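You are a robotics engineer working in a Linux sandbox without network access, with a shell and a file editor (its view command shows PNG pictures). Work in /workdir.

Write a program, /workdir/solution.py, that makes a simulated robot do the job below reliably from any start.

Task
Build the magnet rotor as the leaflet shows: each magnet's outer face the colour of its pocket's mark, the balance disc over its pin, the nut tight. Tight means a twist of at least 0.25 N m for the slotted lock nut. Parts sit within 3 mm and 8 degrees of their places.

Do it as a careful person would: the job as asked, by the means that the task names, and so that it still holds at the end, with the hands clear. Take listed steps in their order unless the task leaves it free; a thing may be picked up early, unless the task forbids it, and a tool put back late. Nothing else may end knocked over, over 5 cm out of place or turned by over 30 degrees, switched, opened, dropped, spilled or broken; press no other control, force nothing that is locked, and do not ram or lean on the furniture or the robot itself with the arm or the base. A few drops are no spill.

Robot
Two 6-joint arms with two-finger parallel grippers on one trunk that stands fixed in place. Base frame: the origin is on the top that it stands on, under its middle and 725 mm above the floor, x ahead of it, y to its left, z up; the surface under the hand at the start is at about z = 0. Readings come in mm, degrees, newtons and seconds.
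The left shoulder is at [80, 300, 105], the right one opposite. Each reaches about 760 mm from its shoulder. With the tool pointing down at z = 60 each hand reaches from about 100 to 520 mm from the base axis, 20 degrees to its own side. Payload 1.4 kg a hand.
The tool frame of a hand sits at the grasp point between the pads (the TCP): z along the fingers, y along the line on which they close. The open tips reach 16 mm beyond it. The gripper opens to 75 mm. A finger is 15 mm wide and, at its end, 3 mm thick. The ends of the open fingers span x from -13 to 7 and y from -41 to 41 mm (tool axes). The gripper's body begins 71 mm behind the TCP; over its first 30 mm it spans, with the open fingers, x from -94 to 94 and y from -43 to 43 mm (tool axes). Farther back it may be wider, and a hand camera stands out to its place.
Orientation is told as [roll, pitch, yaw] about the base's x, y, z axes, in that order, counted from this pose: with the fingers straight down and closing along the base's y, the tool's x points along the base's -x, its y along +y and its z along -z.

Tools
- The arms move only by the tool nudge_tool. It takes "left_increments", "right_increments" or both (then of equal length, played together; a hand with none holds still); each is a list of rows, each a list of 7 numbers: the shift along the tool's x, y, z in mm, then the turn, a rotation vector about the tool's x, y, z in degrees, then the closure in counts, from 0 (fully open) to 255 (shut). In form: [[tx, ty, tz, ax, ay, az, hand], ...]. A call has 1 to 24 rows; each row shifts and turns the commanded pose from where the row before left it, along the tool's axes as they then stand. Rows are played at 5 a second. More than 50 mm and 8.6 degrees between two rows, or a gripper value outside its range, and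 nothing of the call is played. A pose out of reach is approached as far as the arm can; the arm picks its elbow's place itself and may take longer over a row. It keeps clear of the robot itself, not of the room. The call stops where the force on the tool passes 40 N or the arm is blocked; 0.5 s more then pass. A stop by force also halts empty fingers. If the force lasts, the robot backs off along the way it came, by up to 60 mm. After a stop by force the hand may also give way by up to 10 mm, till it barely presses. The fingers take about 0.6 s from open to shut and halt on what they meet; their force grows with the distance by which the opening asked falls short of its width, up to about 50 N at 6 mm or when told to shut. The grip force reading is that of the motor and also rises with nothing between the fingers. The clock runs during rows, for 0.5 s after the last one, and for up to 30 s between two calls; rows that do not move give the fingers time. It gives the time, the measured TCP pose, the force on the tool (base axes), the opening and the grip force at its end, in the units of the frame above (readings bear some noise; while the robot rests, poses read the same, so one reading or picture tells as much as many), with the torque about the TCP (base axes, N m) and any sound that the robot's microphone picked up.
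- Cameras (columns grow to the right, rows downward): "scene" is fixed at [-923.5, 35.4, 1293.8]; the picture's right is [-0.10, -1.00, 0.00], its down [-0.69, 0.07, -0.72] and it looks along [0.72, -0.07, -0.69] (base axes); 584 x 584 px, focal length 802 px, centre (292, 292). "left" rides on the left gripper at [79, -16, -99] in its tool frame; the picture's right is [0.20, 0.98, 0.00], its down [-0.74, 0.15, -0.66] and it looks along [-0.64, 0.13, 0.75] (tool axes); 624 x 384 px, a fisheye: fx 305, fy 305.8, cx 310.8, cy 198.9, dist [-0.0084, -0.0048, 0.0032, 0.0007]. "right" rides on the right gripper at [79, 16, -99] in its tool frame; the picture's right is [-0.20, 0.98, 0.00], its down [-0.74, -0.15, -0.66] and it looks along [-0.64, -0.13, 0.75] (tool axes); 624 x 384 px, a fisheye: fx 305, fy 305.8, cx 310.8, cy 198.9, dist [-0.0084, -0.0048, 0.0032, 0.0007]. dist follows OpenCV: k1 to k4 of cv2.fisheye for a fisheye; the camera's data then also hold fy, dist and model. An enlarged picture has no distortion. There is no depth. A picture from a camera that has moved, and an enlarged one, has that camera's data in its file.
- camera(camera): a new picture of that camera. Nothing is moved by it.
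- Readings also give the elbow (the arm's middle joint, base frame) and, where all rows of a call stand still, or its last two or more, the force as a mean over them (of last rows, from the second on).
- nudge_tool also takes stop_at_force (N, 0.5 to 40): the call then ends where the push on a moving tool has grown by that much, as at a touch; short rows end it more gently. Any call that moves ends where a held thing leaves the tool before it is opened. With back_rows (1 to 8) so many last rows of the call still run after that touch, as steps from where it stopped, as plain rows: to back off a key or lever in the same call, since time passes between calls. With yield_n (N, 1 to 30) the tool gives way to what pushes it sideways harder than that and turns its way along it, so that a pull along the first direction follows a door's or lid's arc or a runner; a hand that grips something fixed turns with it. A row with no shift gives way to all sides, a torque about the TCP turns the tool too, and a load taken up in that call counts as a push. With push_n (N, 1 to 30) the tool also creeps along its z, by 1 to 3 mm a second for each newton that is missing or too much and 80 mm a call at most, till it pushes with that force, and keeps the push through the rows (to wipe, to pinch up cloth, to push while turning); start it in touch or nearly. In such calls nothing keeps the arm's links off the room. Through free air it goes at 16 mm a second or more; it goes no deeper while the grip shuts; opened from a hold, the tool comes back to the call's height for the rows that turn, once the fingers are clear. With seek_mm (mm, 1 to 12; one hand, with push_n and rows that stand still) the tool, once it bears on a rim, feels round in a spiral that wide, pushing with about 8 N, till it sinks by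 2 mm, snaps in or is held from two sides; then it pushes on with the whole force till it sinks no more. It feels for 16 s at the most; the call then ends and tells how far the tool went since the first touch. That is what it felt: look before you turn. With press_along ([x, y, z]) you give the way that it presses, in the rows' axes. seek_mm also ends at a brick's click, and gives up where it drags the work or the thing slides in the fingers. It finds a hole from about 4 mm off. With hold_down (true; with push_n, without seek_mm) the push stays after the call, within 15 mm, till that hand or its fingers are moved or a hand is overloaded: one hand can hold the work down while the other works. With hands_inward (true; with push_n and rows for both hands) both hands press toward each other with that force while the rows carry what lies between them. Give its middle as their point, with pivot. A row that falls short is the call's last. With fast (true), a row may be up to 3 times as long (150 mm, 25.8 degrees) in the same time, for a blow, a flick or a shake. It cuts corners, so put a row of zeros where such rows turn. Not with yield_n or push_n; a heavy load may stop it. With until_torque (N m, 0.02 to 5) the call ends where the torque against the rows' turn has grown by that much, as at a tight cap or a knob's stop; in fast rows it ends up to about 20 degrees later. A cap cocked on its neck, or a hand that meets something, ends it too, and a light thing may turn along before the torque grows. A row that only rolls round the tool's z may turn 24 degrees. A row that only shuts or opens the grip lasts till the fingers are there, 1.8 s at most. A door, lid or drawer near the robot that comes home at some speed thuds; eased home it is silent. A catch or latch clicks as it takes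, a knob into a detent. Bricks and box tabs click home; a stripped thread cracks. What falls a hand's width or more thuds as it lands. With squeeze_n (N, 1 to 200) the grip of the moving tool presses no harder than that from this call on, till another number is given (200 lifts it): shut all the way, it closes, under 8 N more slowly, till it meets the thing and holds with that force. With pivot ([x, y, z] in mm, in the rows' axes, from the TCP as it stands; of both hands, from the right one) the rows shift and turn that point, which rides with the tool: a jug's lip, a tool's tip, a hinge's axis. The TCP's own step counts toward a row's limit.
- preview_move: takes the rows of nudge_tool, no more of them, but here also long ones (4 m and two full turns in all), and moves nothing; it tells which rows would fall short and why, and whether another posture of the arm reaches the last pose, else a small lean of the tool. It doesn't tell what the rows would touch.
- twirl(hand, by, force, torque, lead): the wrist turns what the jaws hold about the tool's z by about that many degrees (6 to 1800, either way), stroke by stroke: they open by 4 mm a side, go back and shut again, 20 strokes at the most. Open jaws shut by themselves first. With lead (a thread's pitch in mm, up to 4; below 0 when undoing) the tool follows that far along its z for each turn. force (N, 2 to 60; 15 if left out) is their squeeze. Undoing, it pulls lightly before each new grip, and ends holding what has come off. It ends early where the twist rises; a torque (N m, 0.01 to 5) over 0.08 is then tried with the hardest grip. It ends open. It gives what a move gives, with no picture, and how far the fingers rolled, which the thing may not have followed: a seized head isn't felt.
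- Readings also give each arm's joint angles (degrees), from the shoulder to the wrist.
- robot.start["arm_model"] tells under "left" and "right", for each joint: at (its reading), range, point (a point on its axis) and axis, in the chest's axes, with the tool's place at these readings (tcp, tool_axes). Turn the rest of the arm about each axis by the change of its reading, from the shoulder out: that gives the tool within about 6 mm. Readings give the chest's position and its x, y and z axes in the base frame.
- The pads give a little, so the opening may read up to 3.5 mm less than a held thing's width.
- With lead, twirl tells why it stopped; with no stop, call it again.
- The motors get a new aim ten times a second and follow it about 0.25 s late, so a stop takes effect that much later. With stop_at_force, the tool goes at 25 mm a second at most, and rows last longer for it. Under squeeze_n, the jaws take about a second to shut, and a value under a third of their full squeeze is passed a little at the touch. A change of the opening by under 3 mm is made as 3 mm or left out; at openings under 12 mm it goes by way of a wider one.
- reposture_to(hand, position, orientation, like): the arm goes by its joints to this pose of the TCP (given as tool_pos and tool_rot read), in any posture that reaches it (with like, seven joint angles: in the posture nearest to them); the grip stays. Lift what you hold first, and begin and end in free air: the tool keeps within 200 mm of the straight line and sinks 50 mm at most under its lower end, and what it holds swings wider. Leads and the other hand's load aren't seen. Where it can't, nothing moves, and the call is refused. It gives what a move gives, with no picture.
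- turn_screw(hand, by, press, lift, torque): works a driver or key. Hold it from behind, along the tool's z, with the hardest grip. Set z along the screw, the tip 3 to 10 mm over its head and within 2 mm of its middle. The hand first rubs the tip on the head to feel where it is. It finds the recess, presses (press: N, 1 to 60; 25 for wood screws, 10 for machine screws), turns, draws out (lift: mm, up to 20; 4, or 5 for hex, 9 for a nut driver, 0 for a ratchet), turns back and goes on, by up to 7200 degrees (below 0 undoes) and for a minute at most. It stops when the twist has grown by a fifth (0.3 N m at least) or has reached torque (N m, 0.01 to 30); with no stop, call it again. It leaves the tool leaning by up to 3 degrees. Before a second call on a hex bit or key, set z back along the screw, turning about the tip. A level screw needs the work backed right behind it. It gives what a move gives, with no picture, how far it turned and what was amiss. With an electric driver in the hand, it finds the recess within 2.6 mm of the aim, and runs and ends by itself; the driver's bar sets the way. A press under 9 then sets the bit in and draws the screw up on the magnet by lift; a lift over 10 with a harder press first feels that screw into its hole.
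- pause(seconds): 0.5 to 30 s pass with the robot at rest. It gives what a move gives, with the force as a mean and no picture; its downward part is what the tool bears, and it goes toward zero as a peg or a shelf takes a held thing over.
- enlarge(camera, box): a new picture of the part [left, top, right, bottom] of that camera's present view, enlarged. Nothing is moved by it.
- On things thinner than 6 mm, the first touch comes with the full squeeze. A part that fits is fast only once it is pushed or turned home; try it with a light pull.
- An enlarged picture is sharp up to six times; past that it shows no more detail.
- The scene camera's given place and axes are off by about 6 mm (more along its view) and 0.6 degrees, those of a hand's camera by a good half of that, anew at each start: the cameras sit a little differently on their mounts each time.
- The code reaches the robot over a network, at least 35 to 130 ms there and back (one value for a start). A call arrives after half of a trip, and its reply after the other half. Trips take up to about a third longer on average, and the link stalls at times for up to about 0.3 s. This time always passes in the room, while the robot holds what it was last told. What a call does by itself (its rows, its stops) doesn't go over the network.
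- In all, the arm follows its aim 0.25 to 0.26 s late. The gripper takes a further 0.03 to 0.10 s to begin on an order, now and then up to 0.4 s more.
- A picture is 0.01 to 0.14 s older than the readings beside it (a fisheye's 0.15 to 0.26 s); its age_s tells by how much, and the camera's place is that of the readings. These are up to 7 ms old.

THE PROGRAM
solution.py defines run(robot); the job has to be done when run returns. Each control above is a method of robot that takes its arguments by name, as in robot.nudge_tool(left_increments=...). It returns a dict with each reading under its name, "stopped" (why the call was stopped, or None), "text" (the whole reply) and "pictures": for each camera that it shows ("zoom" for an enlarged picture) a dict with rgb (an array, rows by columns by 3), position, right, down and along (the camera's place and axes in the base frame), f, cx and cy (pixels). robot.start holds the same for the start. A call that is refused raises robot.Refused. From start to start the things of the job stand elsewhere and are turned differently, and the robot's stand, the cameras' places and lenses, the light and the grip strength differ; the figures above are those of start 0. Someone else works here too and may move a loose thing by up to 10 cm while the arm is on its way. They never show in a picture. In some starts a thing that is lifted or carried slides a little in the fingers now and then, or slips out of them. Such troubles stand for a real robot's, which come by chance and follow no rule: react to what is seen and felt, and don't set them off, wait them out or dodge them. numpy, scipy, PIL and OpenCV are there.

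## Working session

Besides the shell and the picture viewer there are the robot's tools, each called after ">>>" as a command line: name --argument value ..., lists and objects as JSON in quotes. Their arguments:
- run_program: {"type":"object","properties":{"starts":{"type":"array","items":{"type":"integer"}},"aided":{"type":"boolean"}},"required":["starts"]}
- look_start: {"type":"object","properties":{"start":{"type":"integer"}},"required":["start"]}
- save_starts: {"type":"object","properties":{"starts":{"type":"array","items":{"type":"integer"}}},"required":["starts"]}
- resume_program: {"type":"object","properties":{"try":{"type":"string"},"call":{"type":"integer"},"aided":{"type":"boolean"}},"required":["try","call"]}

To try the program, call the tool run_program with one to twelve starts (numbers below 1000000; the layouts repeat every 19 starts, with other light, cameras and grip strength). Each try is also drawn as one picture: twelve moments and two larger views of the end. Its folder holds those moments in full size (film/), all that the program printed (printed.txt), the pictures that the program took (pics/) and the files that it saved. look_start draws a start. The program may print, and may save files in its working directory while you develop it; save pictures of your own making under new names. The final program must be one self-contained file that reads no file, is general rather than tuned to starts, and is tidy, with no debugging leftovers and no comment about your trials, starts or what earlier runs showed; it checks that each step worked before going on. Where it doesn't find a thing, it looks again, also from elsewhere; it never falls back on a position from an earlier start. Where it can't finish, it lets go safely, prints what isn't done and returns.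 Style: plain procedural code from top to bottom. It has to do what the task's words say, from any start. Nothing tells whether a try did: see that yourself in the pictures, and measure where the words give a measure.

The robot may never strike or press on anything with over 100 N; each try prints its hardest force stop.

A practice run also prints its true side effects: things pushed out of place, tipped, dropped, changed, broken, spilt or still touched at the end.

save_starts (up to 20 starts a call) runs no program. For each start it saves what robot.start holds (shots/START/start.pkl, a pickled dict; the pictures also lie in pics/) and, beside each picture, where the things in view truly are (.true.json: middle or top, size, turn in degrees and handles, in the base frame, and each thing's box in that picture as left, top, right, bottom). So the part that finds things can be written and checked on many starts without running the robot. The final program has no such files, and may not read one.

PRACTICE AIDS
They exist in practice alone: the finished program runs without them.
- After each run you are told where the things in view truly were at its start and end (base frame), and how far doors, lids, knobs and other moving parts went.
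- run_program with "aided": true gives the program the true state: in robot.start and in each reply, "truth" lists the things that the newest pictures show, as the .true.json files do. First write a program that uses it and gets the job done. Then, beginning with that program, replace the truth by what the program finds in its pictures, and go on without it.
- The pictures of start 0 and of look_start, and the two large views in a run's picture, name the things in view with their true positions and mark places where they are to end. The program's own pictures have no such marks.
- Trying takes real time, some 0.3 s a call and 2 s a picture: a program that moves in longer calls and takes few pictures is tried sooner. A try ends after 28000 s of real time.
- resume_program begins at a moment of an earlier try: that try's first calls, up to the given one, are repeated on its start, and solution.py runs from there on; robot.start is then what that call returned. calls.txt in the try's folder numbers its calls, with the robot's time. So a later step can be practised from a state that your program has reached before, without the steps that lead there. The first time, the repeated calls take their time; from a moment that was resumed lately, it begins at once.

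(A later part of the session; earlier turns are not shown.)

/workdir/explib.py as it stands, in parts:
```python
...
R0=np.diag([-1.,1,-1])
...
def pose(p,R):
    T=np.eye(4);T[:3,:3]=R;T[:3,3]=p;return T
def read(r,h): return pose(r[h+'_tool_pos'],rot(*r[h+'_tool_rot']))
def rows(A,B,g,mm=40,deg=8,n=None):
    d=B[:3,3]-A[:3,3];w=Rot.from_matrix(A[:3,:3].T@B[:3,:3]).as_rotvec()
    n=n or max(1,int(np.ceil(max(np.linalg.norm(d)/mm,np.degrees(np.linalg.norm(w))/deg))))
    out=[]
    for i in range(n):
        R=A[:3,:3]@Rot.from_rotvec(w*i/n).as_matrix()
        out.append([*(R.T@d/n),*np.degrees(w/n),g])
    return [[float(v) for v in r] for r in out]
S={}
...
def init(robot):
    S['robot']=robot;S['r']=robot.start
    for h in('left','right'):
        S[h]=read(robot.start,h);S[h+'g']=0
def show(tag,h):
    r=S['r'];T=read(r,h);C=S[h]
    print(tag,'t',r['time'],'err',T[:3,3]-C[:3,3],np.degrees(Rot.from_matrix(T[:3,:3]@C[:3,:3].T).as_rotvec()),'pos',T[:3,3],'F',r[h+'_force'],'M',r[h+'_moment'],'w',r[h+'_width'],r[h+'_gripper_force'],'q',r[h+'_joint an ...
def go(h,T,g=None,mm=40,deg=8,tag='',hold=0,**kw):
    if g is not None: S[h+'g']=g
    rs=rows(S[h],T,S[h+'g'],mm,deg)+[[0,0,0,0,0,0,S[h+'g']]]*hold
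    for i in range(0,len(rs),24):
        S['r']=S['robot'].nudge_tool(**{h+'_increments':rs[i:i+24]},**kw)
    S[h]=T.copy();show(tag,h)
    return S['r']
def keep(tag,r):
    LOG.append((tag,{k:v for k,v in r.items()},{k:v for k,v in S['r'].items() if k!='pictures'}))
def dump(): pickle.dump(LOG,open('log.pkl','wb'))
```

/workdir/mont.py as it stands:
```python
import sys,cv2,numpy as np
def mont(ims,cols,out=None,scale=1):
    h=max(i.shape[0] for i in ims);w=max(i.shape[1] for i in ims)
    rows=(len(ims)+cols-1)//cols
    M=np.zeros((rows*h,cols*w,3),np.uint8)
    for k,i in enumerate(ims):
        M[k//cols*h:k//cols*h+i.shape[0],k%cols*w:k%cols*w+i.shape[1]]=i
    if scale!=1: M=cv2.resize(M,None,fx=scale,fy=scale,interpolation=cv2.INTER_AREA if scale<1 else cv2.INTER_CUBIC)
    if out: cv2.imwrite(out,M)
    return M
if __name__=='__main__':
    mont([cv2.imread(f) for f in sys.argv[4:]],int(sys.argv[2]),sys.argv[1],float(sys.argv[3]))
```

```bash
cd /workdir; d=$(ls -d runs/* | tail -1); echo $d; cut -c1-260 $d/printed.txt; ls $d/pics
```

```text
runs/004_start0
up t 1.3 err [ 1.3 -0.3 -0.6] [ 0.19  0.7  -0.03] pos [ 397.3 -296.3  199.4] F [6.0, -0.8, 4.7] M [0.04, 0.09, 0.02] w 75.0 0.3 q [0.6, 8.4, 0.0, 78.1, 74.2, 90.0, 0.7] None
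dict_keys(['stopped', 'text', 'time', 'left_tool_pos', 'left_tool_rot', 'left_force', 'left_moment', 'left_width', 'left_gripper_force', 'left_joint angles', 'left_elbow', 'right_tool_pos', 'right_tool_rot', 'right_force', 'right_moment', 'right_width', 'right
left_tool_pos: [305.2, 295.6, 177.5]
left_tool_rot: [-0.6, -28.4, 0.1]
left_force: [-0.4, 0.5, -0.5]
left_moment: [-0.01, -0.03, 0.01]
left_width: 75.0
left_gripper_force: 0.0
left_joint angles: [0.7, -21.3, 0.0, 111.6, 61.3, 89.8, 0.7]
left_elbow: [-15.9, 301.0, 351.1]
right_tool_pos: [397.3, -296.3, 199.4]
right_tool_rot: [0.2, -19.3, -0.1]
right_force: [6.0, -0.8, 4.7]
right_moment: [0.04, 0.09, 0.02]
right_width: 75.0
right_gripper_force: 0.3
right_joint angles: [0.6, 8.4, 0.0, 78.1, 74.2, 90.0, 0.7]
right_elbow: [119.0, -299.0, 366.0]
right joints allow a turn about the tool's z of: [120.0, -120.0]
chest position: [0.1, -0.1, 105.0]
chest axes: [[1.0, 0.0, 0.0], [0.0, 1.0, 0.0], [0.0, 0.0, 1.0]] dict_keys([]) 0.45701074600219727
over t 2.7 err [ 2.3  0.3 -0.4] [ 0.15  0.69 -0.07] pos [ 334.3 -162.7  199.6] F [2.9, 0.9, 1.4] M [0.0, 0.1, 0.06] w 75.0 0.0 q [26.7, 1.5, 0.0, 85.7, 73.5, 91.9, 6.5] None
dict_keys(['stopped', 'text', 'taken', 'truth', 'pictures']) taken 1.3039591312408447
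2.36 times; it has an f, cx and cy of its own 0.8933887481689453 {'position': array([ 227.1, -184.5,  266.7]), 'right': array([-0.16,  0.98,  0.07]), 'down': array([0.5 , 0.01, 0.86]), 'along': array([ 0.85,  0.17, -0.5 ]), 'f': 719.9, 'cx': 314.4, 'cy': 514.2
1.04 times; it has an f, cx and cy of its own 1.7373063564300537 {'position': array([ 227.1, -184.5,  266.7]), 'right': array([-0.16,  0.98,  0.07]), 'down': array([0.5 , 0.01, 0.86]), 'along': array([ 0.85,  0.17, -0.5 ]), 'f': 317.7, 'cx': 313.6, 'cy': 392.2
step0 1 t 4.1 err [ 0.8  1.  -0.5] [0.15 0.69 0.03] pos [ 333.8 -162.   199.5] F [1.0, 0.7, 0.6] M [0.01, 0.03, 0.03] w 75.0 0.0 q [26.8, 1.5, 0.0, 85.8, 73.4, 91.8, 6.5] None
step0 1 t 5.0 err [-0.2  0.9 -0.5] [0.15 0.69 0.03] pos [ 333.8 -162.1  199.5] F [1.4, 1.1, 1.8] M [0.03, 0.1, 0.05] w 75.0 0.0 q [26.8, 1.5, 0.0, 85.8, 73.4, 91.9, 6.5] None
step0 1 t 5.8 err [-1.1  1.  -0.6] [0.15 0.69 0.03] pos [ 333.9 -162.   199.4] F [-0.6, -1.0, -0.1] M [0.04, 0.05, 0.05] w 75.0 0.1 q [26.8, 1.5, 0.0, 85.8, 73.4, 91.9, 6.5] None
step0 1 t 6.7 err [-2.1  1.  -0.6] [0.15 0.69 0.03] pos [ 333.9 -162.   199.4] F [0.3, 0.2, -0.8] M [-0.01, 0.02, 0.04] w 75.0 0.1 q [26.8, 1.5, 0.0, 85.8, 73.4, 91.9, 6.5] None
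step0 -1 t 7.6 err [-1.3  1.1 -0.5] [0.15 0.69 0.03] pos [ 333.7 -161.9  199.5] F [3.4, 1.0, 2.5] M [0.04, 0.05, 0.08] w 75.0 0.1 q [26.9, 1.4, 0.0, 85.8, 73.4, 91.9, 6.5] None
step0 -1 t 8.4 err [ 0.   1.  -1.3] [0.15 0.69 0.03] pos [ 334.  -162.   198.7] F [2.8, 1.9, 3.0] M [0.03, 0.08, 0.05] w 75.0 0.2 q [26.8, 1.4, 0.0, 86.0, 73.3, 91.9, 6.5] None
step0 -1 t 9.3 err [ 1.   1.  -1.4] [0.15 0.69 0.03] pos [ 334.  -162.   198.6] F [3.0, 2.1, 2.8] M [0.0, 0.09, 0.07] w 75.0 0.0 q [26.8, 1.4, 0.0, 86.0, 73.3, 91.9, 6.5] None
step0 -1 t 10.1 err [ 0.   0.1 -0.9] [0.04 0.44 0.07] pos [ 332.  -162.9  199.1] F [4.6, 2.0, 3.4] M [0.03, 0.06, 0.03] w 75.0 0.1 q [26.9, 0.8, 0.0, 86.5, 73.2, 92.1, 6.5] None
step0 -1 t 11.0 err [ 0.2 -0.1 -1.6] [0.13 0.47 0.1 ] pos [ 331.2 -163.1  198.4] F [3.5, 1.2, 2.8] M [0.0, 0.07, -0.01] w 75.0 0.1 q [26.9, 0.6, 0.0, 86.9, 73.0, 92.1, 6.5] None
step0 -1 t 11.9 err [ 0.7 -0.2 -1.9] [0.01 0.53 0.17] pos [ 330.7 -163.2  198.1] F [4.6, 0.4, 3.9] M [0.04, 0.09, 0.05] w 75.0 0.1 q [27.0, 0.5, 0.0, 87.1, 73.0, 92.1, 6.6] None
step0 2 t 12.7 err [-1.  -0.7 -2. ] [0.01 0.53 0.07] pos [ 331.  -163.7  198. ] F [1.1, 0.9, 0.6] M [0.01, 0.07, 0.01] w 75.0 0.1 q [26.9, 0.5, 0.0, 87.1, 73.0, 92.1, 6.5] None
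step0 2 t 13.6 err [-2.8 -0.9 -1.9] [0.01 0.53 0.07] pos [ 331.2 -163.9  198.1] F [-1.2, -0.2, -1.8] M [0.03, 0.06, 0.03] w 75.0 0.0 q [26.9, 0.5, 0.0, 87.1, 73.0, 92.1, 6.5] None
step0 -2 t 14.4 err [-1.1 -0.4 -1.8] [0.01 0.53 0.17] pos [ 330.9 -163.4  198.2] F [0.4, 0.1, -0.1] M [0.02, 0.04, -0.02] w 75.0 0.1 q [27.0, 0.5, 0.0, 87.1, 73.0, 92.1, 6.5] None
step1 1 t 15.3 err [-1.4 -1.2 -1.7] [0.01 0.53 0.17] pos [ 330.6 -163.2  198.3] F [0.7, 0.1, -0.6] M [0.02, 0.05, 0.05] w 75.0 0.0 q [27.0, 0.5, 0.0, 87.1, 73.0, 92.2, 6.6] None
step1 1 t 16.2 err [-1.7 -1.5 -1.9] [-0.05  0.41  0.13] pos [ 330.3 -162.5  198.1] F [0.5, -0.8, -0.9] M [0.0, 0.05, 0.07] w 75.0 0.0 q [27.2, 0.5, 0.0, 87.1, 73.0, 92.2, 6.7] None
step1 1 t 17.0 err [-1.7 -1.8 -1.8] [-0.05  0.41  0.23] pos [ 330.3 -161.8  198.2] F [-0.1, -1.5, -0.8] M [0.03, 0.03, 0.06] w 75.0 0.1 q [27.4, 0.5, 0.0, 87.1, 73.0, 92.3, 6.8] None
step1 1 t 17.9 err [-1.8 -2.6 -1.8] [-0.05  0.41  0.23] pos [ 330.2 -161.6  198.2] F [-1.3, -1.9, -1.6] M [0.04, 0.06, 0.06] w 75.0 0.0 q [27.4, 0.5, 0.0, 87.0, 73.0, 92.3, 6.8] None
step1 -1 t 18.8 err [-1.7 -1.8 -1.7] [-0.05  0.41  0.23] pos [ 330.3 -161.8  198.3] F [0.0, -0.9, -1.6] M [-0.02, 0.06, 0.04] w 75.0 0.1 q [27.4, 0.5, 0.0, 87.0, 73.0, 92.3, 6.8] None
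step1 -1 t 19.6 err [-1.7 -0.7 -1.7] [-0.05  0.41  0.23] pos [ 330.3 -161.7  198.3] F [-0.3, -1.1, -2.1] M [0.03, 0.05, 0.06] w 75.0 0.1 q [27.4, 0.5, 0.0, 87.0, 73.0, 92.3, 6.8] None
step1 -1 t 20.5 err [-1.5 -0.1 -1.7] [-0.05  0.41  0.13] pos [ 330.5 -162.1  198.3] F [0.6, 0.2, -0.6] M [0.0, 0.03, 0.02] w 75.0 0.0 q [27.3, 0.5, 0.0, 87.0, 73.0, 92.3, 6.8] None
step1 -1 t 21.4 err [-1.2  0.2 -1.4] [-0.05  0.41  0.03] pos [ 330.8 -162.8  198.6] F [0.0, 0.4, -0.2] M [0.03, 0.05, -0.03] w 75.0 0.0 q [27.1, 0.5, 0.0, 87.0, 73.0, 92.3, 6.8] None
step1 -1 t 22.3 err [-1.1  0.9 -1.4] [-0.05  0.41  0.03] pos [ 330.9 -163.1  198.6] F [-0.2, 0.4, 0.3] M [0.02, 0.05, -0.03] w 75.0 0.0 q [27.1, 0.5, 0.0, 87.0, 73.0, 92.3, 6.7] None
step1 -1 t 23.1 err [-0.7  0.9 -1.5] [-0.05  0.41 -0.07] pos [ 331.3 -164.1  198.5] F [0.6, 1.4, 1.1] M [0.02, 0.02, -0.01] w 75.0 0.1 q [26.9, 0.5, 0.0, 87.0, 73.0, 92.3, 6.6] None
step1 2 t 24.0 err [-1.1 -0.4 -1.7] [-0.05  0.41  0.13] pos [ 330.9 -163.4  198.3] F [0.5, 0.3, -0.6] M [0.05, 0.05, 0.03] w 75.0 0.0 q [27.1, 0.5, 0.0, 87.0, 73.0, 92.3, 6.6] None
step1 2 t 24.9 err [-1.2 -1.7 -1.6] [-0.05  0.41  0.13] pos [ 330.8 -162.7  198.4] F [-0.1, -1.0, -1.1] M [0.03, 0.02, 0.05] w 75.0 0.0 q [27.2, 0.5, 0.0, 87.0, 73.0, 92.3, 6.7] None
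step1 -2 t 25.8 err [-1.  -0.1 -1.7] [-0.05  0.41  0.03] pos [ 331.  -163.1  198.3] F [1.3, 0.2, -0.6] M [-0.01, 0.0, 0.02] w 75.0 0.1 q [27.1, 0.5, 0.0, 87.0, 73.0, 92.3, 6.6] None
step2 1 t 26.6 err [-1.   0.  -2.7] [-0.05  0.41  0.03] pos [ 331.  -163.   198.3] F [-1.2, -0.1, -1.8] M [0.01, 0.0, -0.01] w 75.0 0.0 q [27.1, 0.5, 0.0, 87.0, 73.0, 92.3, 6.6] None
step2 1 t 27.5 err [-0.8  0.  -3.3] [-0.01  0.31  0.03] pos [ 331.2 -163.   198.7] F [-2.1, -1.6, -3.5] M [0.06, -0.03, 0.02] w 75.0 0.0 q [27.1, 0.5, 0.0, 86.9, 73.0, 92.3, 6.6] None
step2 1 t 28.4 err [-0.8  0.  -4.2] [-0.01  0.31  0.03] pos [ 331.2 -163.   198.8] F [-1.3, -1.3, -2.9] M [0.01, -0.04, -0.01] w 75.0 0.2 q [27.1, 0.5, 0.0, 86.9, 73.0, 92.3, 6.6] None
step2 1 t 29.3 err [-0.2  0.1 -2.2] [ 0.12 -0.06  0.03] pos [ 331.8 -162.9  201.8] F [-1.4, -1.3, -2.9] M [0.06, 0.01, 0.01] w 75.0 0.1 q [27.1, 0.5, 0.0, 86.3, 73.3, 92.3, 6.6] None
step2 -1 t 30.1 err [ 0.1 -0.3 -1.2] [ 0.12 -0.06 -0.07] pos [ 332.1 -163.3  201.8] F [-0.9, 0.6, -1.2] M [0.04, -0.01, 0.01] w 75.0 0.0 q [27.0, 0.5, 0.0, 86.3, 73.3, 92.3, 6.6] None
step2 -1 t 31.0 err [-0.2  0.1 -0.2] [ 0.12 -0.06  0.03] pos [ 331.8 -162.9  201.8] F [1.4, 0.4, 1.0] M [-0.01, 0.02, 0.04] w 75.0 0.2 q [27.1, 0.5, 0.0, 86.3, 73.3, 92.3, 6.6] None
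step2 -1 t 31.8 err [-0.1  0.2  0.8] [ 0.12 -0.06  0.03] pos [ 331.9 -162.8  201.8] F [0.0, -0.6, 0.2] M [0.03, 0.02, 0.01] w 75.0 0.0 q [27.1, 0.5, 0.0, 86.3, 73.3, 92.3, 6.6] None
step2 -1 t 32.7 err [0.3 0.4 1.7] [ 0.24 -0.12  0.07] pos [ 332.3 -162.6  201.7] F [2.3, 2.1, 3.4] M [-0.02, 0.07, -0.01] w 75.0 0.0 q [27.1, 0.5, 0.0, 86.3, 73.1, 92.3, 6.6] None
step2 -1 t 33.5 err [-0.2  0.6  0.9] [0.09 0.03 0.13] pos [ 331.8 -162.4  199.9] F [3.8, 1.5, 3.8] M [0.01, 0.07, 0.02] w 75.0 0.0 q [27.1, 0.5, 0.0, 86.8, 72.9, 92.3, 6.7] None
step2 -1 t 34.5 err [-0.2  0.5  1.8] [0.09 0.03 0.03] pos [ 331.8 -162.5  199.8] F [1.9, 0.8, 2.8] M [0.01, 0.05, 0.06] w 75.0 0.1 q [27.1, 0.5, 0.0, 86.8, 72.9, 92.3, 6.7] None
step2 2 t 35.4 err [-0.1  0.4 -0.3] [0.09 0.03 0.03] pos [ 331.9 -162.6  199.7] F [0.8, 0.2, 0.2] M [0.03, 0.01, -0.01] w 75.0 0.0 q [27.1, 0.5, 0.0, 86.7, 72.9, 92.3, 6.6] None
step2 2 t 36.3 err [-0.1  0.3 -1.8] [0.09 0.03 0.03] pos [ 331.9 -162.7  200.2] F [-4.4, -2.0, -5.9] M [0.06, -0.04, 0.03] w 75.0 0.1 q [27.1, 0.5, 0.0, 86.6, 73.0, 92.3, 6.6] None
step2 -2 t 37.2 err [0.5 0.  0.8] [ 0.21 -0.03 -0.03] pos [ 332.5 -163.   200.8] F [2.1, 0.7, 3.8] M [-0.01, 0.09, -0.01] w 75.0 0.2 q [27.0, 0.5, 0.0, 86.6, 73.0, 92.3, 6.6] None
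shut t 39.3 err [0.4 0.  0.8] [ 0.03 -0.09  0.  ] pos [ 332.4 -163.   200.8] F [0.7, 1.5, 0.9] M [0.02, 0.02, -0.05] w 0.0 38.3 q [27.0, 0.5, 0.0, 86.6, 73.0, 92.4, 6.6] None
g240 t 41.1 err [0.4 0.  0.7] [ 0.03 -0.09  0.  ] pos [ 332.4 -163.   200.7] F [0.3, 0.2, 1.3] M [-0.01, 0.0, 0.01] w 3.9 0.1 q [27.0, 0.5, 0.0, 86.6, 73.0, 92.4, 6.6] None
g220 t 42.5 err [0.3 0.  0.7] [ 0.03 -0.09  0.  ] pos [ 332.3 -163.   200.7] F [0.2, 1.0, 1.6] M [0.0, 0.0, 0.02] w 9.9 0.0 q [27.0, 0.5, 0.0, 86.6, 73.0, 92.4, 6.6] None
g200 t 44.0 err [0.3 0.  0.6] [ 0.03 -0.09  0.  ] pos [ 332.3 -163.   200.6] F [0.9, 0.4, 2.4] M [-0.02, 0.04, -0.02] w 16.1 0.0 q [27.0, 0.5, 0.0, 86.6, 73.0, 92.4, 6.6] None
g150 t 45.5 err [0.3 0.  0.6] [ 0.03 -0.09  0.  ] pos [ 332.3 -163.   200.6] F [-0.4, 0.0, -0.1] M [-0.03, 0.03, 0.01] w 31.1 0.1 q [27.0, 0.5, 0.0, 86.6, 73.0, 92.4, 6.6] None
g100 t 46.9 err [0.3 0.  0.6] [ 0.03 -0.09  0.  ] pos [ 332.3 -163.   200.6] F [1.4, 0.2, 0.5] M [-0.03, 0.01, 0.01] w 46.0 0.1 q [27.0, 0.5, 0.0, 86.6, 73.0, 92.4, 6.6] None
g50 t 48.4 err [0.3 0.  0.6] [ 0.03 -0.09  0.  ] pos [ 332.3 -163.   200.6] F [-0.5, 0.2, -0.1] M [0.01, 0.01, 0.01] w 60.0 0.0 q [27.0, 0.5, 0.0, 86.6, 73.0, 92.4, 6.6] None
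g0 t 49.9 err [0.3 0.  0.6] [ 0.03 -0.09  0.  ] pos [ 332.3 -163.   200.6] F [-0.1, 0.8, -0.7] M [-0.01, 0.03, 0.02] w 75.0 0.0 q [27.0, 0.5, 0.0, 86.6, 73.0, 92.4, 6.6] None
pause t 52.5 err [0.3 0.  0.6] [ 0.03 -0.09  0.  ] pos [ 332.3 -163.   200.6] F [-0.3, 0.1, 0.2] M [-0.01, -0.01, -0.01] w 75.0 0.0 q [27.0, 0.5, 0.0, 86.6, 73.0, 92.4, 6.6] None
000_left.json
000_left.png
000_right.json
000_right.png
000_scene.json
000_scene.png
003_right.json
003_right.png
004_zoom.json
004_zoom.png
005_zoom.json
005_zoom.png
053_right.json
053_right.png
054_zoom.json
054_zoom.png
```

```bash
cd /workdir/runs/004_start0/pics; python3 ../../../mont.py ../../../tmp/a.png 2 1 003_right.png 053_right.png 004_zoom.png 054_zoom.png; cat 004_zoom.json; echo; cat 005_zoom.json; python3 -c "
import cv2
print(cv2.imread('004_zoom.png').shape,cv2.imread('005_zoom.png').shape)"
```

```text
{"position": [227.1, -184.5, 266.7], "right": [-0.1575, 0.9846, 0.0749], "down": [0.5028, 0.0148, 0.8642], "along": [0.85, 0.1738, -0.4974], "f": 719.9, "cx": 314.4, "cy": 514.2, "age_s": 0.221}
{"position": [227.1, -184.5, 266.7], "right": [-0.1576, 0.9846, 0.0749], "down": [0.5028, 0.0148, 0.8642], "along": [0.8499, 0.1739, -0.4975], "f": 317.7, "cx": 313.6, "cy": 392.2, "age_s": 0.212}(624, 624, 3) (624, 624, 3)
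```

View /workdir/tmp/a.png

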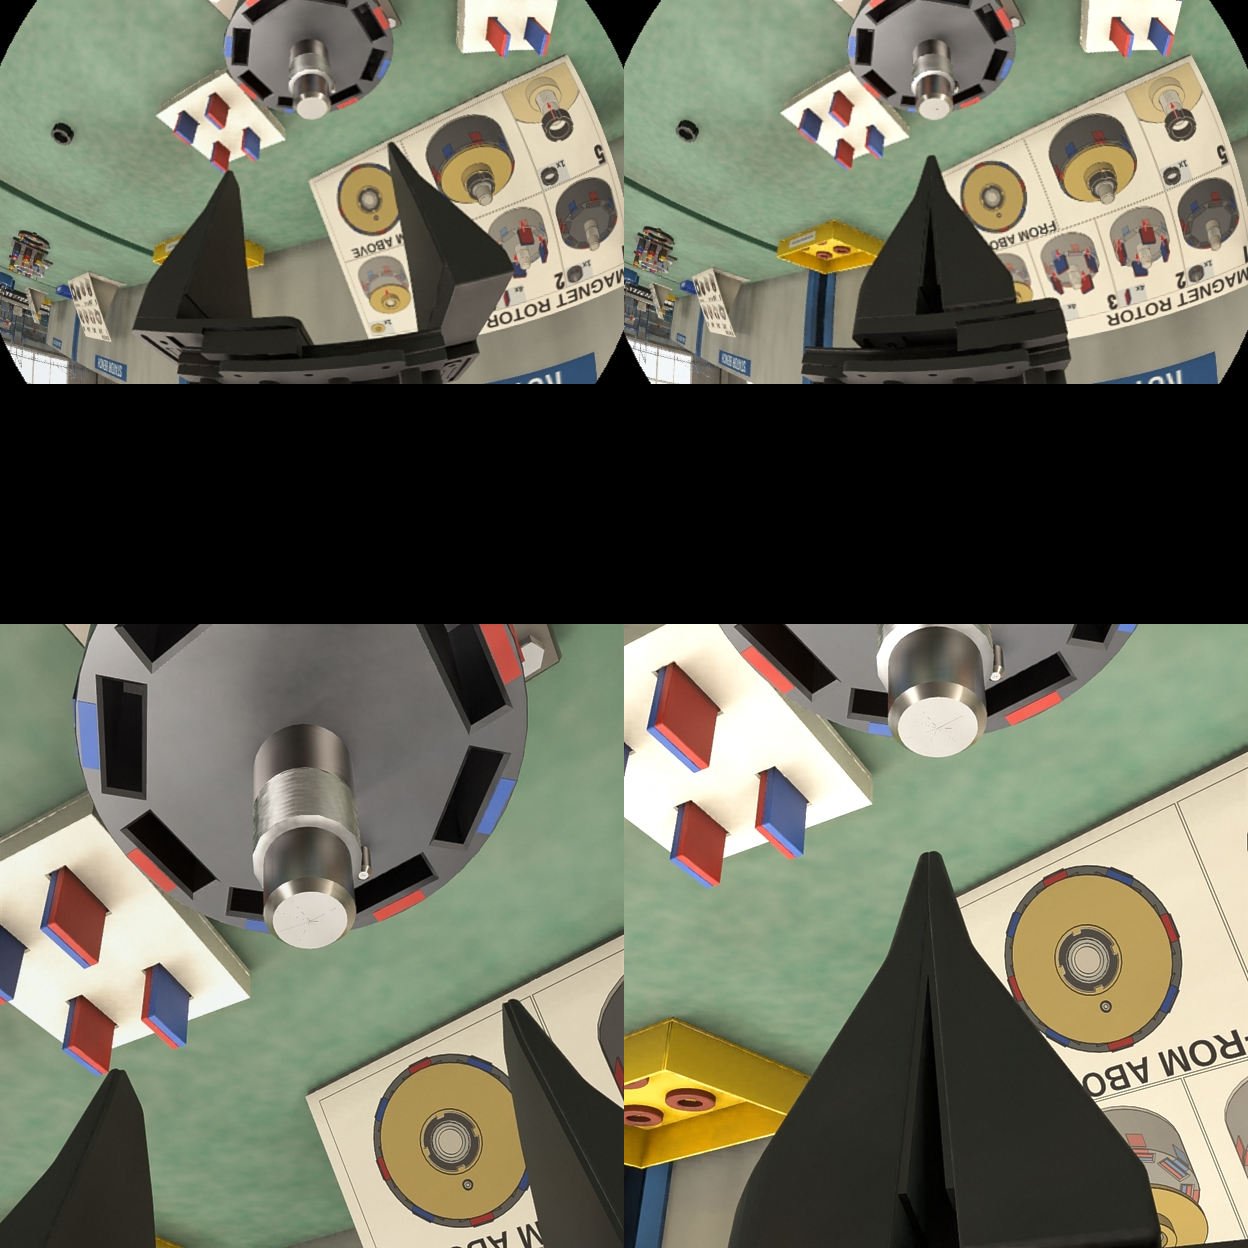

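```bash
cd /workdir; cat > meas.py <<'EOF'
import cv2,json,numpy as np
from scipy.spatial.transform import Rotation as Rot
def load(base):
    p=json.load(open(base+'.json'));p={k:(np.array(v) if isinstance(v,list) else v) for k,v in p.items()}
    p['rgb']=cv2.imread(base+'.png')[:,:,::-1].copy();return p
def proj(p,X):
    d=np.asarray(X,float)-p['position'];x,y,z=d@p['right'],d@p['down'],d@p['along']
    return np.stack([p['cx']+p['f']*x/z,p['cy']+p['f']*y/z],-1)
def back(p,u,v,z):
    d=p['along']+p['right']*(u-p['cx'])/p['f']+p['down']*(v-p['cy'])/p['f']
    return p['position']+d*(z-p['position'][2])/d[2]
def rect(p,c,yaw,half,s=8,grid=5):
    n=int(2*half*s);a=(np.arange(n)+.5)/s-half
    X,Y=np.meshgrid(a,-a);R=Rot.from_euler('z',yaw,degrees=True).as_matrix()
    P=np.stack([X,Y,0*X],-1)@R.T+c
    uv=proj(p,P).astype(np.float32)-.5
    im=cv2.remap(p['rgb'][:,:,::-1],uv[...,0],uv[...,1],cv2.INTER_CUBIC)
    im=(255*(im/255.)**0.7).astype(np.uint8)
    for g in np.arange(-half//grid*grid,half,grid):
        k=int((g+half)*s)
        for g2 in np.arange(-half//grid*grid,half,grid):
            cv2.circle(im,(k,int((g2+half)*s)),1 if g or g2 else 4,(0,255,0) if g%10==0 and g2%10==0 else (0,255,255),-1)
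    return im
EOF
python3 -c "
from meas import *
p=load('runs/002_start5/pics/006_zoom')
top=back(p,283,142,151);print(top)
for z in (90,93,96,99): print(z,proj(p,[top[0],top[1],z]))
c=np.array([top[0],top[1],94.])
cv2.imwrite('tmp/a.png',rect(p,c,-45-35,60,9))
"
```

```text
[ 407.00053612 -238.10133935  151.        ]
90 [274.7924077  282.53761801]
93 [275.19076762 275.96720127]
96 [275.59114145 269.36356766]
99 [275.99354451 262.72646464]
```

View /workdir/tmp/a.png

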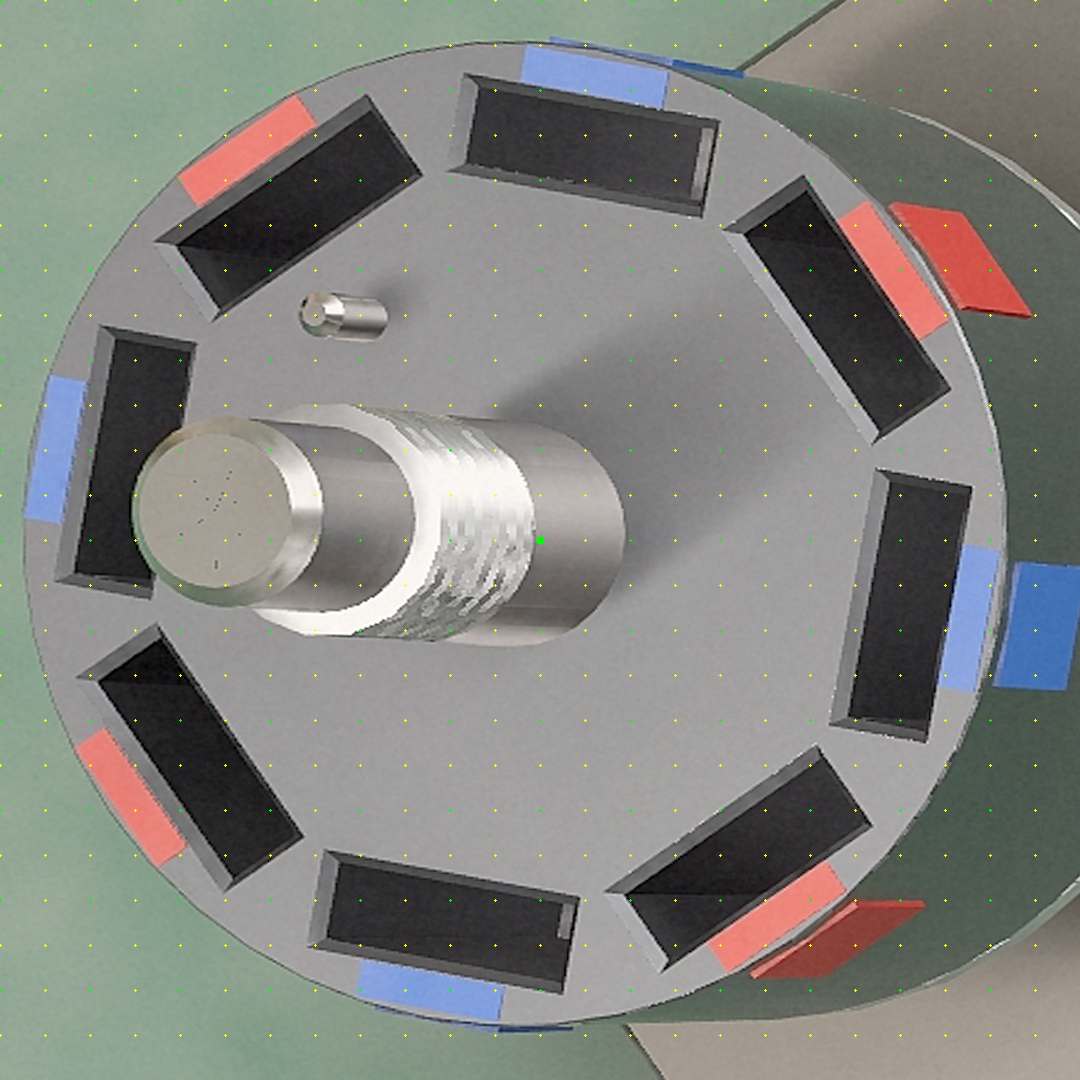

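```bash
cd /workdir; cat >> explib.py <<'EOF'
def Rx(a): return Rot.from_euler('x',a,degrees=True).as_matrix()
def Ry(a): return Rot.from_euler('y',a,degrees=True).as_matrix()
def Rz(a): return Rot.from_euler('z',a,degrees=True).as_matrix()
BASE={'left':np.array([60.,300,0]),'right':np.array([60.,-300,0])}
def ik(h,T):
    R=T[:3,:3];W=T[:3,3]+R@[-44,0,-166.3]-BASE[h]
    a1=np.degrees(np.arctan2(W[1],W[0]))
    p,a6,a7=Rot.from_matrix(Rz(-a1)@R@R0).as_euler('YXZ',degrees=True)
    w=np.array([np.hypot(W[0],W[1])-20+74*np.sin(np.radians(p)),W[2]-105+74*np.cos(np.radians(p))])
    d=np.hypot(*w);L1,L2=264,np.hypot(245,60)
    if d>L1+L2-1: return None
    a2=np.degrees(np.arctan2(w[0],w[1])-np.arccos((d*d+L1*L1-L2*L2)/(2*d*L1)))
    a4=np.degrees(np.arccos((d*d-L1*L1-L2*L2)/(2*L1*L2))+np.arctan2(60,245))
    q=np.array([a1,a2,a4,p+180-a2-a4,a6,a7])
    if abs(q[3])>87 or abs(a7)>116 or a2<-85 or a4>173: return None
    return q
def fk(h,q):
    a1,a2,a4,a5,a6,a7=q
    R=Rz(a1)@Ry(a2+a4+a5-180)@Rx(a6)@Rz(a7)@R0
    W=BASE[h]+Rz(a1)@(np.array([20,0,105.])+Ry(a2)@[0,0,264]+Ry(a2+a4-90)@[245,0,60]+Ry(a2+a4+a5-180)@[0,0,-74])
    return pose(W-R@[-44,0,-166.3],R)
def goj(h,T,tag='',g=None):
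    if g is not None: S[h+'g']=g
    qa,qb=ik(h,S[h]),ik(h,T)
    n=max(2,int(np.abs(qb-qa).max()/4)+1);rs=[];A=S[h]
    for i in range(1,n+1):
        B=fk(h,qa+(qb-qa)*i/n) if i<n else T
        rs+=rows(A,B,S[h+'g']);A=B
    for i in range(0,len(rs),24):
        S['r']=S['robot'].nudge_tool(**{h+'_increments':rs[i:i+24]})
    S[h]=T.copy()
    if S['r']['stopped']: show(tag,h)
def campose(h):
    p=S['robot'].start['pictures'][h];T=pose(p['position'],np.array([p['right'],p['down'],p['along']]).T)
    return read(S['r'],h)@np.linalg.inv(read(S['robot'].start,h))@T
def zoomat(h,X,rad,tag):
    T=np.linalg.inv(campose(h));x=T[:3,:3]@X+T[:3,3]
    r=np.hypot(x[0],x[1]);th=np.arctan2(r,x[2]);u,v=310.8+305*th*x[0]/r,198.9+305*th*x[1]/r
    k=305*rad/np.linalg.norm(x)
    box=[int(max(0,u-k)),int(max(0,v-k)),int(min(624,u+k)),int(min(384,max(v+k,30)))]
    r=S['robot'].enlarge(camera=h,box=box);keep(tag,r);return r
def thing(name): return [t for t in S['robot'].start['truth'] if t['name']==name]
EOF
cat > exp.py <<'EOF'
def run(robot):
    init(robot);c=np.array(thing('rotor core')[0]['centre']);c[2]=100
    rng=np.random.default_rng(0)
    main='right' if c[1]<0 else 'left'
    for h in ('left','right'):
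        goj(h,fk(h,[0,-35,105,80,0,0]))
        keep('home'+h,robot.camera(camera=h))
    for h in (main,):
        d=c-BASE[h];az=np.degrees(np.arctan2(d[1],d[0]));n=0
        goj(h,pose(c+[0,0,130]-Rz(az)@[30,0,0],Rz(az)@Ry(-25)@R0))
        while n<22:
            yaw=az+rng.uniform(-110,110);lean=rng.uniform(0,25)
            T=pose(c+[0,0,rng.uniform(85,110)]-Rz(yaw)@[rng.uniform(20,70),rng.uniform(-40,40),0],Rz(yaw)@Ry(-lean)@R0)
            if ik(h,T) is None: continue
            goj(h,pose(c+[0,0,130]-Rz(az)@[30,0,0],Rz(az)@Ry(-25)@R0))
            goj(h,T);zoomat(h,c,80,'core'+h);n+=1
        goj(h,pose(c+[0,0,130]-Rz(az)@[30,0,0],Rz(az)@Ry(-25)@R0))
        for g in (0,128,255):
            go(h,S[h],g=g,hold=3)
            keep(f'fing{g}',robot.enlarge(camera=h,box=[200,110,420,260]))
    dump()
EOF
cat explib.py exp.py > solution.py
```

```text
(no output)
```

>>> run_program --starts '[0,14,4]' --aided true

```text
start 0: the program ran to its end; ended at 123 s after 78 calls; force stops 0; side effects: none; picture: runs/005_start0/film.png
truly, at the start (base frame, mm): rotor magnet middle [220.0, 29.0, 27.0], turned -63.0 degrees; rotor magnet middle [278.0, 57.0, 27.0], turned 117.0 degrees; rotor magnet middle [299.0, 14.0, 27.0], turned -63.0 degrees; rotor magnet middle [455.0, -235.0, 27.0], turned 128.0 degrees; rotor magnet middle [506.0, -196.0, 27.0], turned -52.0 degrees; rotor magnet middle [485.0, -273.0, 27.0], turned -52.0 degrees; rotor magnet middle [535.0, -234.0, 27.0], turned 128.0 degrees; balance disc middle [108.0, 112.0, 9.0], turned -24.0 degrees; slotted lock nut middle [534.0, -491.0, 7.0], turned 102.0 degrees; rotor core middle [332.0, -163.0, 84.0], turned -45.0 degrees; magnet holder middle [495.0, -234.0,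 10.0], turned -52.0 degrees; leaflet middle [507.0, 100.0, 133.0], turned -37.0 degrees; magnet holder middle [260.0, 22.0, 10.0], turned -63.0 degrees
truly, at the end (base frame, mm): rotor magnet middle [220.0, 29.0, 27.0], turned -63.0 degrees; rotor magnet middle [278.0, 57.0, 27.0], turned 117.0 degrees; rotor magnet middle [242.0, -14.0, 27.0], turned -63.0 degrees; rotor magnet middle [299.0, 14.0, 27.0], turned -63.0 degrees; rotor magnet middle [455.0, -235.0, 27.0], turned 128.0 degrees; rotor magnet middle [506.0, -196.0, 27.0], turned -52.0 degrees; rotor magnet middle [485.0, -273.0, 27.0], turned -52.0 degrees; rotor magnet middle [535.0, -234.0, 27.0], turned 128.0 degrees; balance disc middle [108.0, 112.0, 9.0], turned -24.0 degrees; slotted lock nut middle [534.0, -491.0, 7.0], turned 102.0 degrees; rotor core middle [332.0, -163.0, 84.0], turned -45.0 degrees; magnet holder middle [495.0, -234.0, 10.0], turned -52.0 degrees; magnet holder middle [260.0, 22.0, 10.0], turned -63.0 degrees; leaflet middle [507.0, 100.0, 133.0], turned -37.0 degrees
 t 118.9 err [-0.31  0.1  -0.7 ] [-0.28  0.75  0.31] pos [ 304.9 -176.4  229.3] F [2.7, -0.1, 3.6] M [0.03, 0.03, 0.06] w 75.0 0.0 q [26.7, -7.7, 0.0, 88.2, 75.4, 89.8, -0.2] None
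 t 120.7 err [ 0.09 -0.1  -0.7 ] [-0.15  0.71  0.25] pos [ 305.3 -176.6  229.3] F [2.0, 0.3, 2.9] M [-0.03, 0.04, 0.0] w 37.0 0.1 q [26.6, -7.7, 0.0, 88.2, 75.3, 89.7, -0.3] None
 t 122.6 err [-0.51 -0.2  -0.3 ] [-0.19  0.58  0.21] pos [ 304.7 -176.7  229.7] F [3.3, 0.7, 3.2] M [-0.02, 0.06, 0.02] w 0.0 38.7 q [26.6, -8.0, 0.0, 88.3, 75.2, 89.8, -0.3] None

start 14: the program ran to its end; ended at 119 s after 78 calls; force stops 0; side effects: none; picture: runs/005_start14/film.png
truly, at the start (base frame, mm): rotor magnet middle [351.0, 408.0, 27.0], turned -133.0 degrees; rotor magnet middle [398.0, 365.0, 27.0], turned 47.0 degrees; rotor magnet middle [318.0, 373.0, 27.0], turned -133.0 degrees; rotor magnet middle [365.0, 330.0, 27.0], turned -133.0 degrees; rotor magnet middle [228.0, 38.0, 27.0], turned 39.0 degrees; rotor magnet middle [268.0, -12.0, 27.0], turned -141.0 degrees; rotor magnet middle [191.0, 8.0, 27.0], turned -141.0 degrees; rotor magnet middle [231.0, -42.0, 27.0], turned 39.0 degrees; balance disc middle [543.0, 480.0, 9.0], turned 62.0 degrees; slotted lock nut middle [79.0, -121.0, 7.0], turned 120.0 degrees; magnet holder middle [358.0, 369.0, 10.0], turned -133.0 degrees; rotor core middle [332.0, 163.0, 84.0], turned -135.0 degrees; oil seal middle [224.0, -371.0, 8.0], turned -21.0 degrees; oil seal middle [280.0, -427.0, 8.0], turned 62.0 degrees; magnet holder middle [229.0, -2.0, 10.0], turned -141.0 degrees; leaflet middle [586.0, 12.0, 133.0], turned -116.0 degrees
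truly, at the end (base frame, mm): rotor magnet middle [351.0, 408.0, 27.0], turned -133.0 degrees; rotor magnet middle [398.0, 365.0, 27.0], turned 47.0 degrees; rotor magnet middle [318.0, 373.0, 27.0], turned -133.0 degrees; rotor magnet middle [365.0, 330.0, 27.0], turned -133.0 degrees; rotor magnet middle [228.0, 38.0, 27.0], turned 39.0 degrees; rotor magnet middle [268.0, -12.0, 27.0], turned -141.0 degrees; rotor magnet middle [191.0, 8.0, 27.0], turned -141.0 degrees; rotor magnet middle [231.0, -42.0, 27.0], turned 39.0 degrees; balance disc middle [543.0, 480.0, 9.0], turned 62.0 degrees; slotted lock nut middle [79.0, -121.0, 7.0], turned 120.0 degrees; rotor core middle [332.0, 163.0, 84.0], turned -135.0 degrees; oil seal middle [224.0, -371.0, 8.0], turned -21.0 degrees; oil seal middle [170.0, -425.0, 8.0], turned 145.0 degrees; oil seal middle [280.0, -427.0, 8.0], turned 62.0 degrees; rotor bench stock tray middle [198.0, -453.0, 23.0], turned -135.0 degrees; oil seal middle [226.0, -480.0, 8.0], turned -132.0 degrees
 t 115.4 err [-0.81 -0.1   0.4 ] [0.47 0.33 0.46] pos [304.4 176.4 230.4] F [1.9, -2.2, 3.1] M [0.05, 0.04, 0.08] w 75.1 0.0 q [27.1, -8.0, 0.0, 88.3, 75.3, 90.6, 0.7] None
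 t 117.3 err [-0.81  0.7  -0.2 ] [0.51 0.41 0.26] pos [304.4 177.2 229.8] F [1.4, -2.0, 3.4] M [0.03, 0.07, 0.06] w 37.1 0.0 q [26.9, -8.1, 0.0, 88.4, 75.3, 90.4, 0.3] None
 t 119.0 err [-0.81  0.7  -0.2 ] [0.51 0.41 0.26] pos [304.4 177.2 229.8] F [1.2, -1.5, 1.3] M [-0.01, 0.03, 0.02] w 0.0 40.0 q [26.9, -8.1, 0.0, 88.4, 75.3, 90.4, 0.3] None

start 4: the program ran to its end; ended at 117 s after 78 calls; force stops 0; side effects: none; picture: runs/005_start4/film.png
truly, at the start (base frame, mm): rotor magnet middle [216.0, -32.0, 27.0], turned -49.0 degrees; rotor magnet middle [264.0, 9.0, 27.0], turned 131.0 degrees; rotor magnet middle [247.0, -69.0, 27.0], turned -49.0 degrees; rotor magnet middle [296.0, -27.0, 27.0], turned -49.0 degrees; rotor magnet middle [513.0, -283.0, 27.0], turned 171.0 degrees; rotor magnet middle [522.0, -220.0, 27.0], turned -9.0 degrees; rotor magnet middle [560.0, -290.0, 27.0], turned -9.0 degrees; rotor magnet middle [570.0, -227.0, 27.0], turned 171.0 degrees; balance disc middle [131.0, 135.0, 9.0], turned -23.0 degrees; slotted lock nut middle [471.0, -457.0, 7.0], turned -1.0 degrees; rotor core middle [368.0, -198.0, 84.0], turned -45.0 degrees; magnet holder middle [541.0, -255.0, 10.0], turned -9.0 degrees; leaflet middle [531.0, 83.0, 133.0], turned -56.0 degrees; magnet holder middle [256.0, -30.0, 10.0], turned -49.0 degrees
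truly, at the end (base frame, mm): rotor magnet middle [216.0, -32.0, 27.0], turned -49.0 degrees; rotor magnet middle [264.0, 9.0, 27.0], turned 131.0 degrees; rotor magnet middle [247.0, -69.0, 27.0], turned -49.0 degrees; rotor magnet middle [296.0, -27.0, 27.0], turned -49.0 degrees; rotor magnet middle [513.0, -283.0, 27.0], turned 171.0 degrees; rotor magnet middle [522.0, -220.0, 27.0], turned -9.0 degrees; rotor magnet middle [560.0, -290.0, 27.0], turned -9.0 degrees; rotor magnet middle [570.0, -227.0, 27.0], turned 171.0 degrees; balance disc middle [131.0, 135.0, 9.0], turned -23.0 degrees; slotted lock nut middle [471.0, -457.0, 7.0], turned -1.0 degrees; rotor core middle [368.0, -198.0, 84.0], turned -45.0 degrees; magnet holder middle [256.0, -30.0, 10.0], turned -49.0 degrees; magnet holder middle [541.0, -255.0, 10.0], turned -9.0 degrees; leaflet middle [531.0, 83.0, 133.0], turned -56.0 degrees
 t 112.6 err [-2.22 -0.57 -3.5 ] [-0.23 -0.18 -0.45] pos [ 337.3 -208.   226.5] F [-4.0, -0.2, -4.7] M [-0.02, -0.05, -0.05] w 75.0 0.1 q [18.6, -5.1, 0.0, 86.8, 73.2, 90.6, 0.5] None
 t 114.3 err [-1.52 -0.47 -1.9 ] [-0.17 -0.06 -0.41] pos [ 338.  -207.9  228.1] F [-3.1, -1.2, -3.9] M [-0.02, -0.05, -0.03] w 37.0 0.1 q [18.5, -4.8, 0.0, 86.1, 73.7, 90.5, 0.5] None
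 t 116.3 err [-1.62  0.03 -1.8 ] [-0.23 -0.18 -0.35] pos [ 337.9 -207.4  228.2] F [-1.1, -0.1, -2.1] M [0.01, -0.04, -0.04] w 0.0 43.0 q [18.6, -4.8, 0.0, 86.1, 73.7, 90.5, 0.5] None
```

```bash
cd /workdir; python3 -c "
import pickle,cv2
from mont import mont
L=pickle.load(open('runs/005_start0/log.pkl','rb'))
ims=[list(r['pictures'].values())[0]['rgb'][:,:,::-1] for t,r,_ in L]
print([t for t,_,_ in L])
mont(ims[2:11]+ims[-3:],4,'tmp/a.png',0.5)
mont(ims[-3:]+ims[:1],2,'tmp/b.png',1)
"
```

```text
['homeleft', 'homeright', 'coreright', 'coreright', 'coreright', 'coreright', 'coreright', 'coreright', 'coreright', 'coreright', 'coreright', 'coreright', 'coreright', 'coreright', 'coreright', 'coreright', 'coreright', 'coreright', 'coreright', 'coreright', 'coreright', 'coreright', 'coreright', 'coreright', 'fing0', 'fing128', 'fing255']
```

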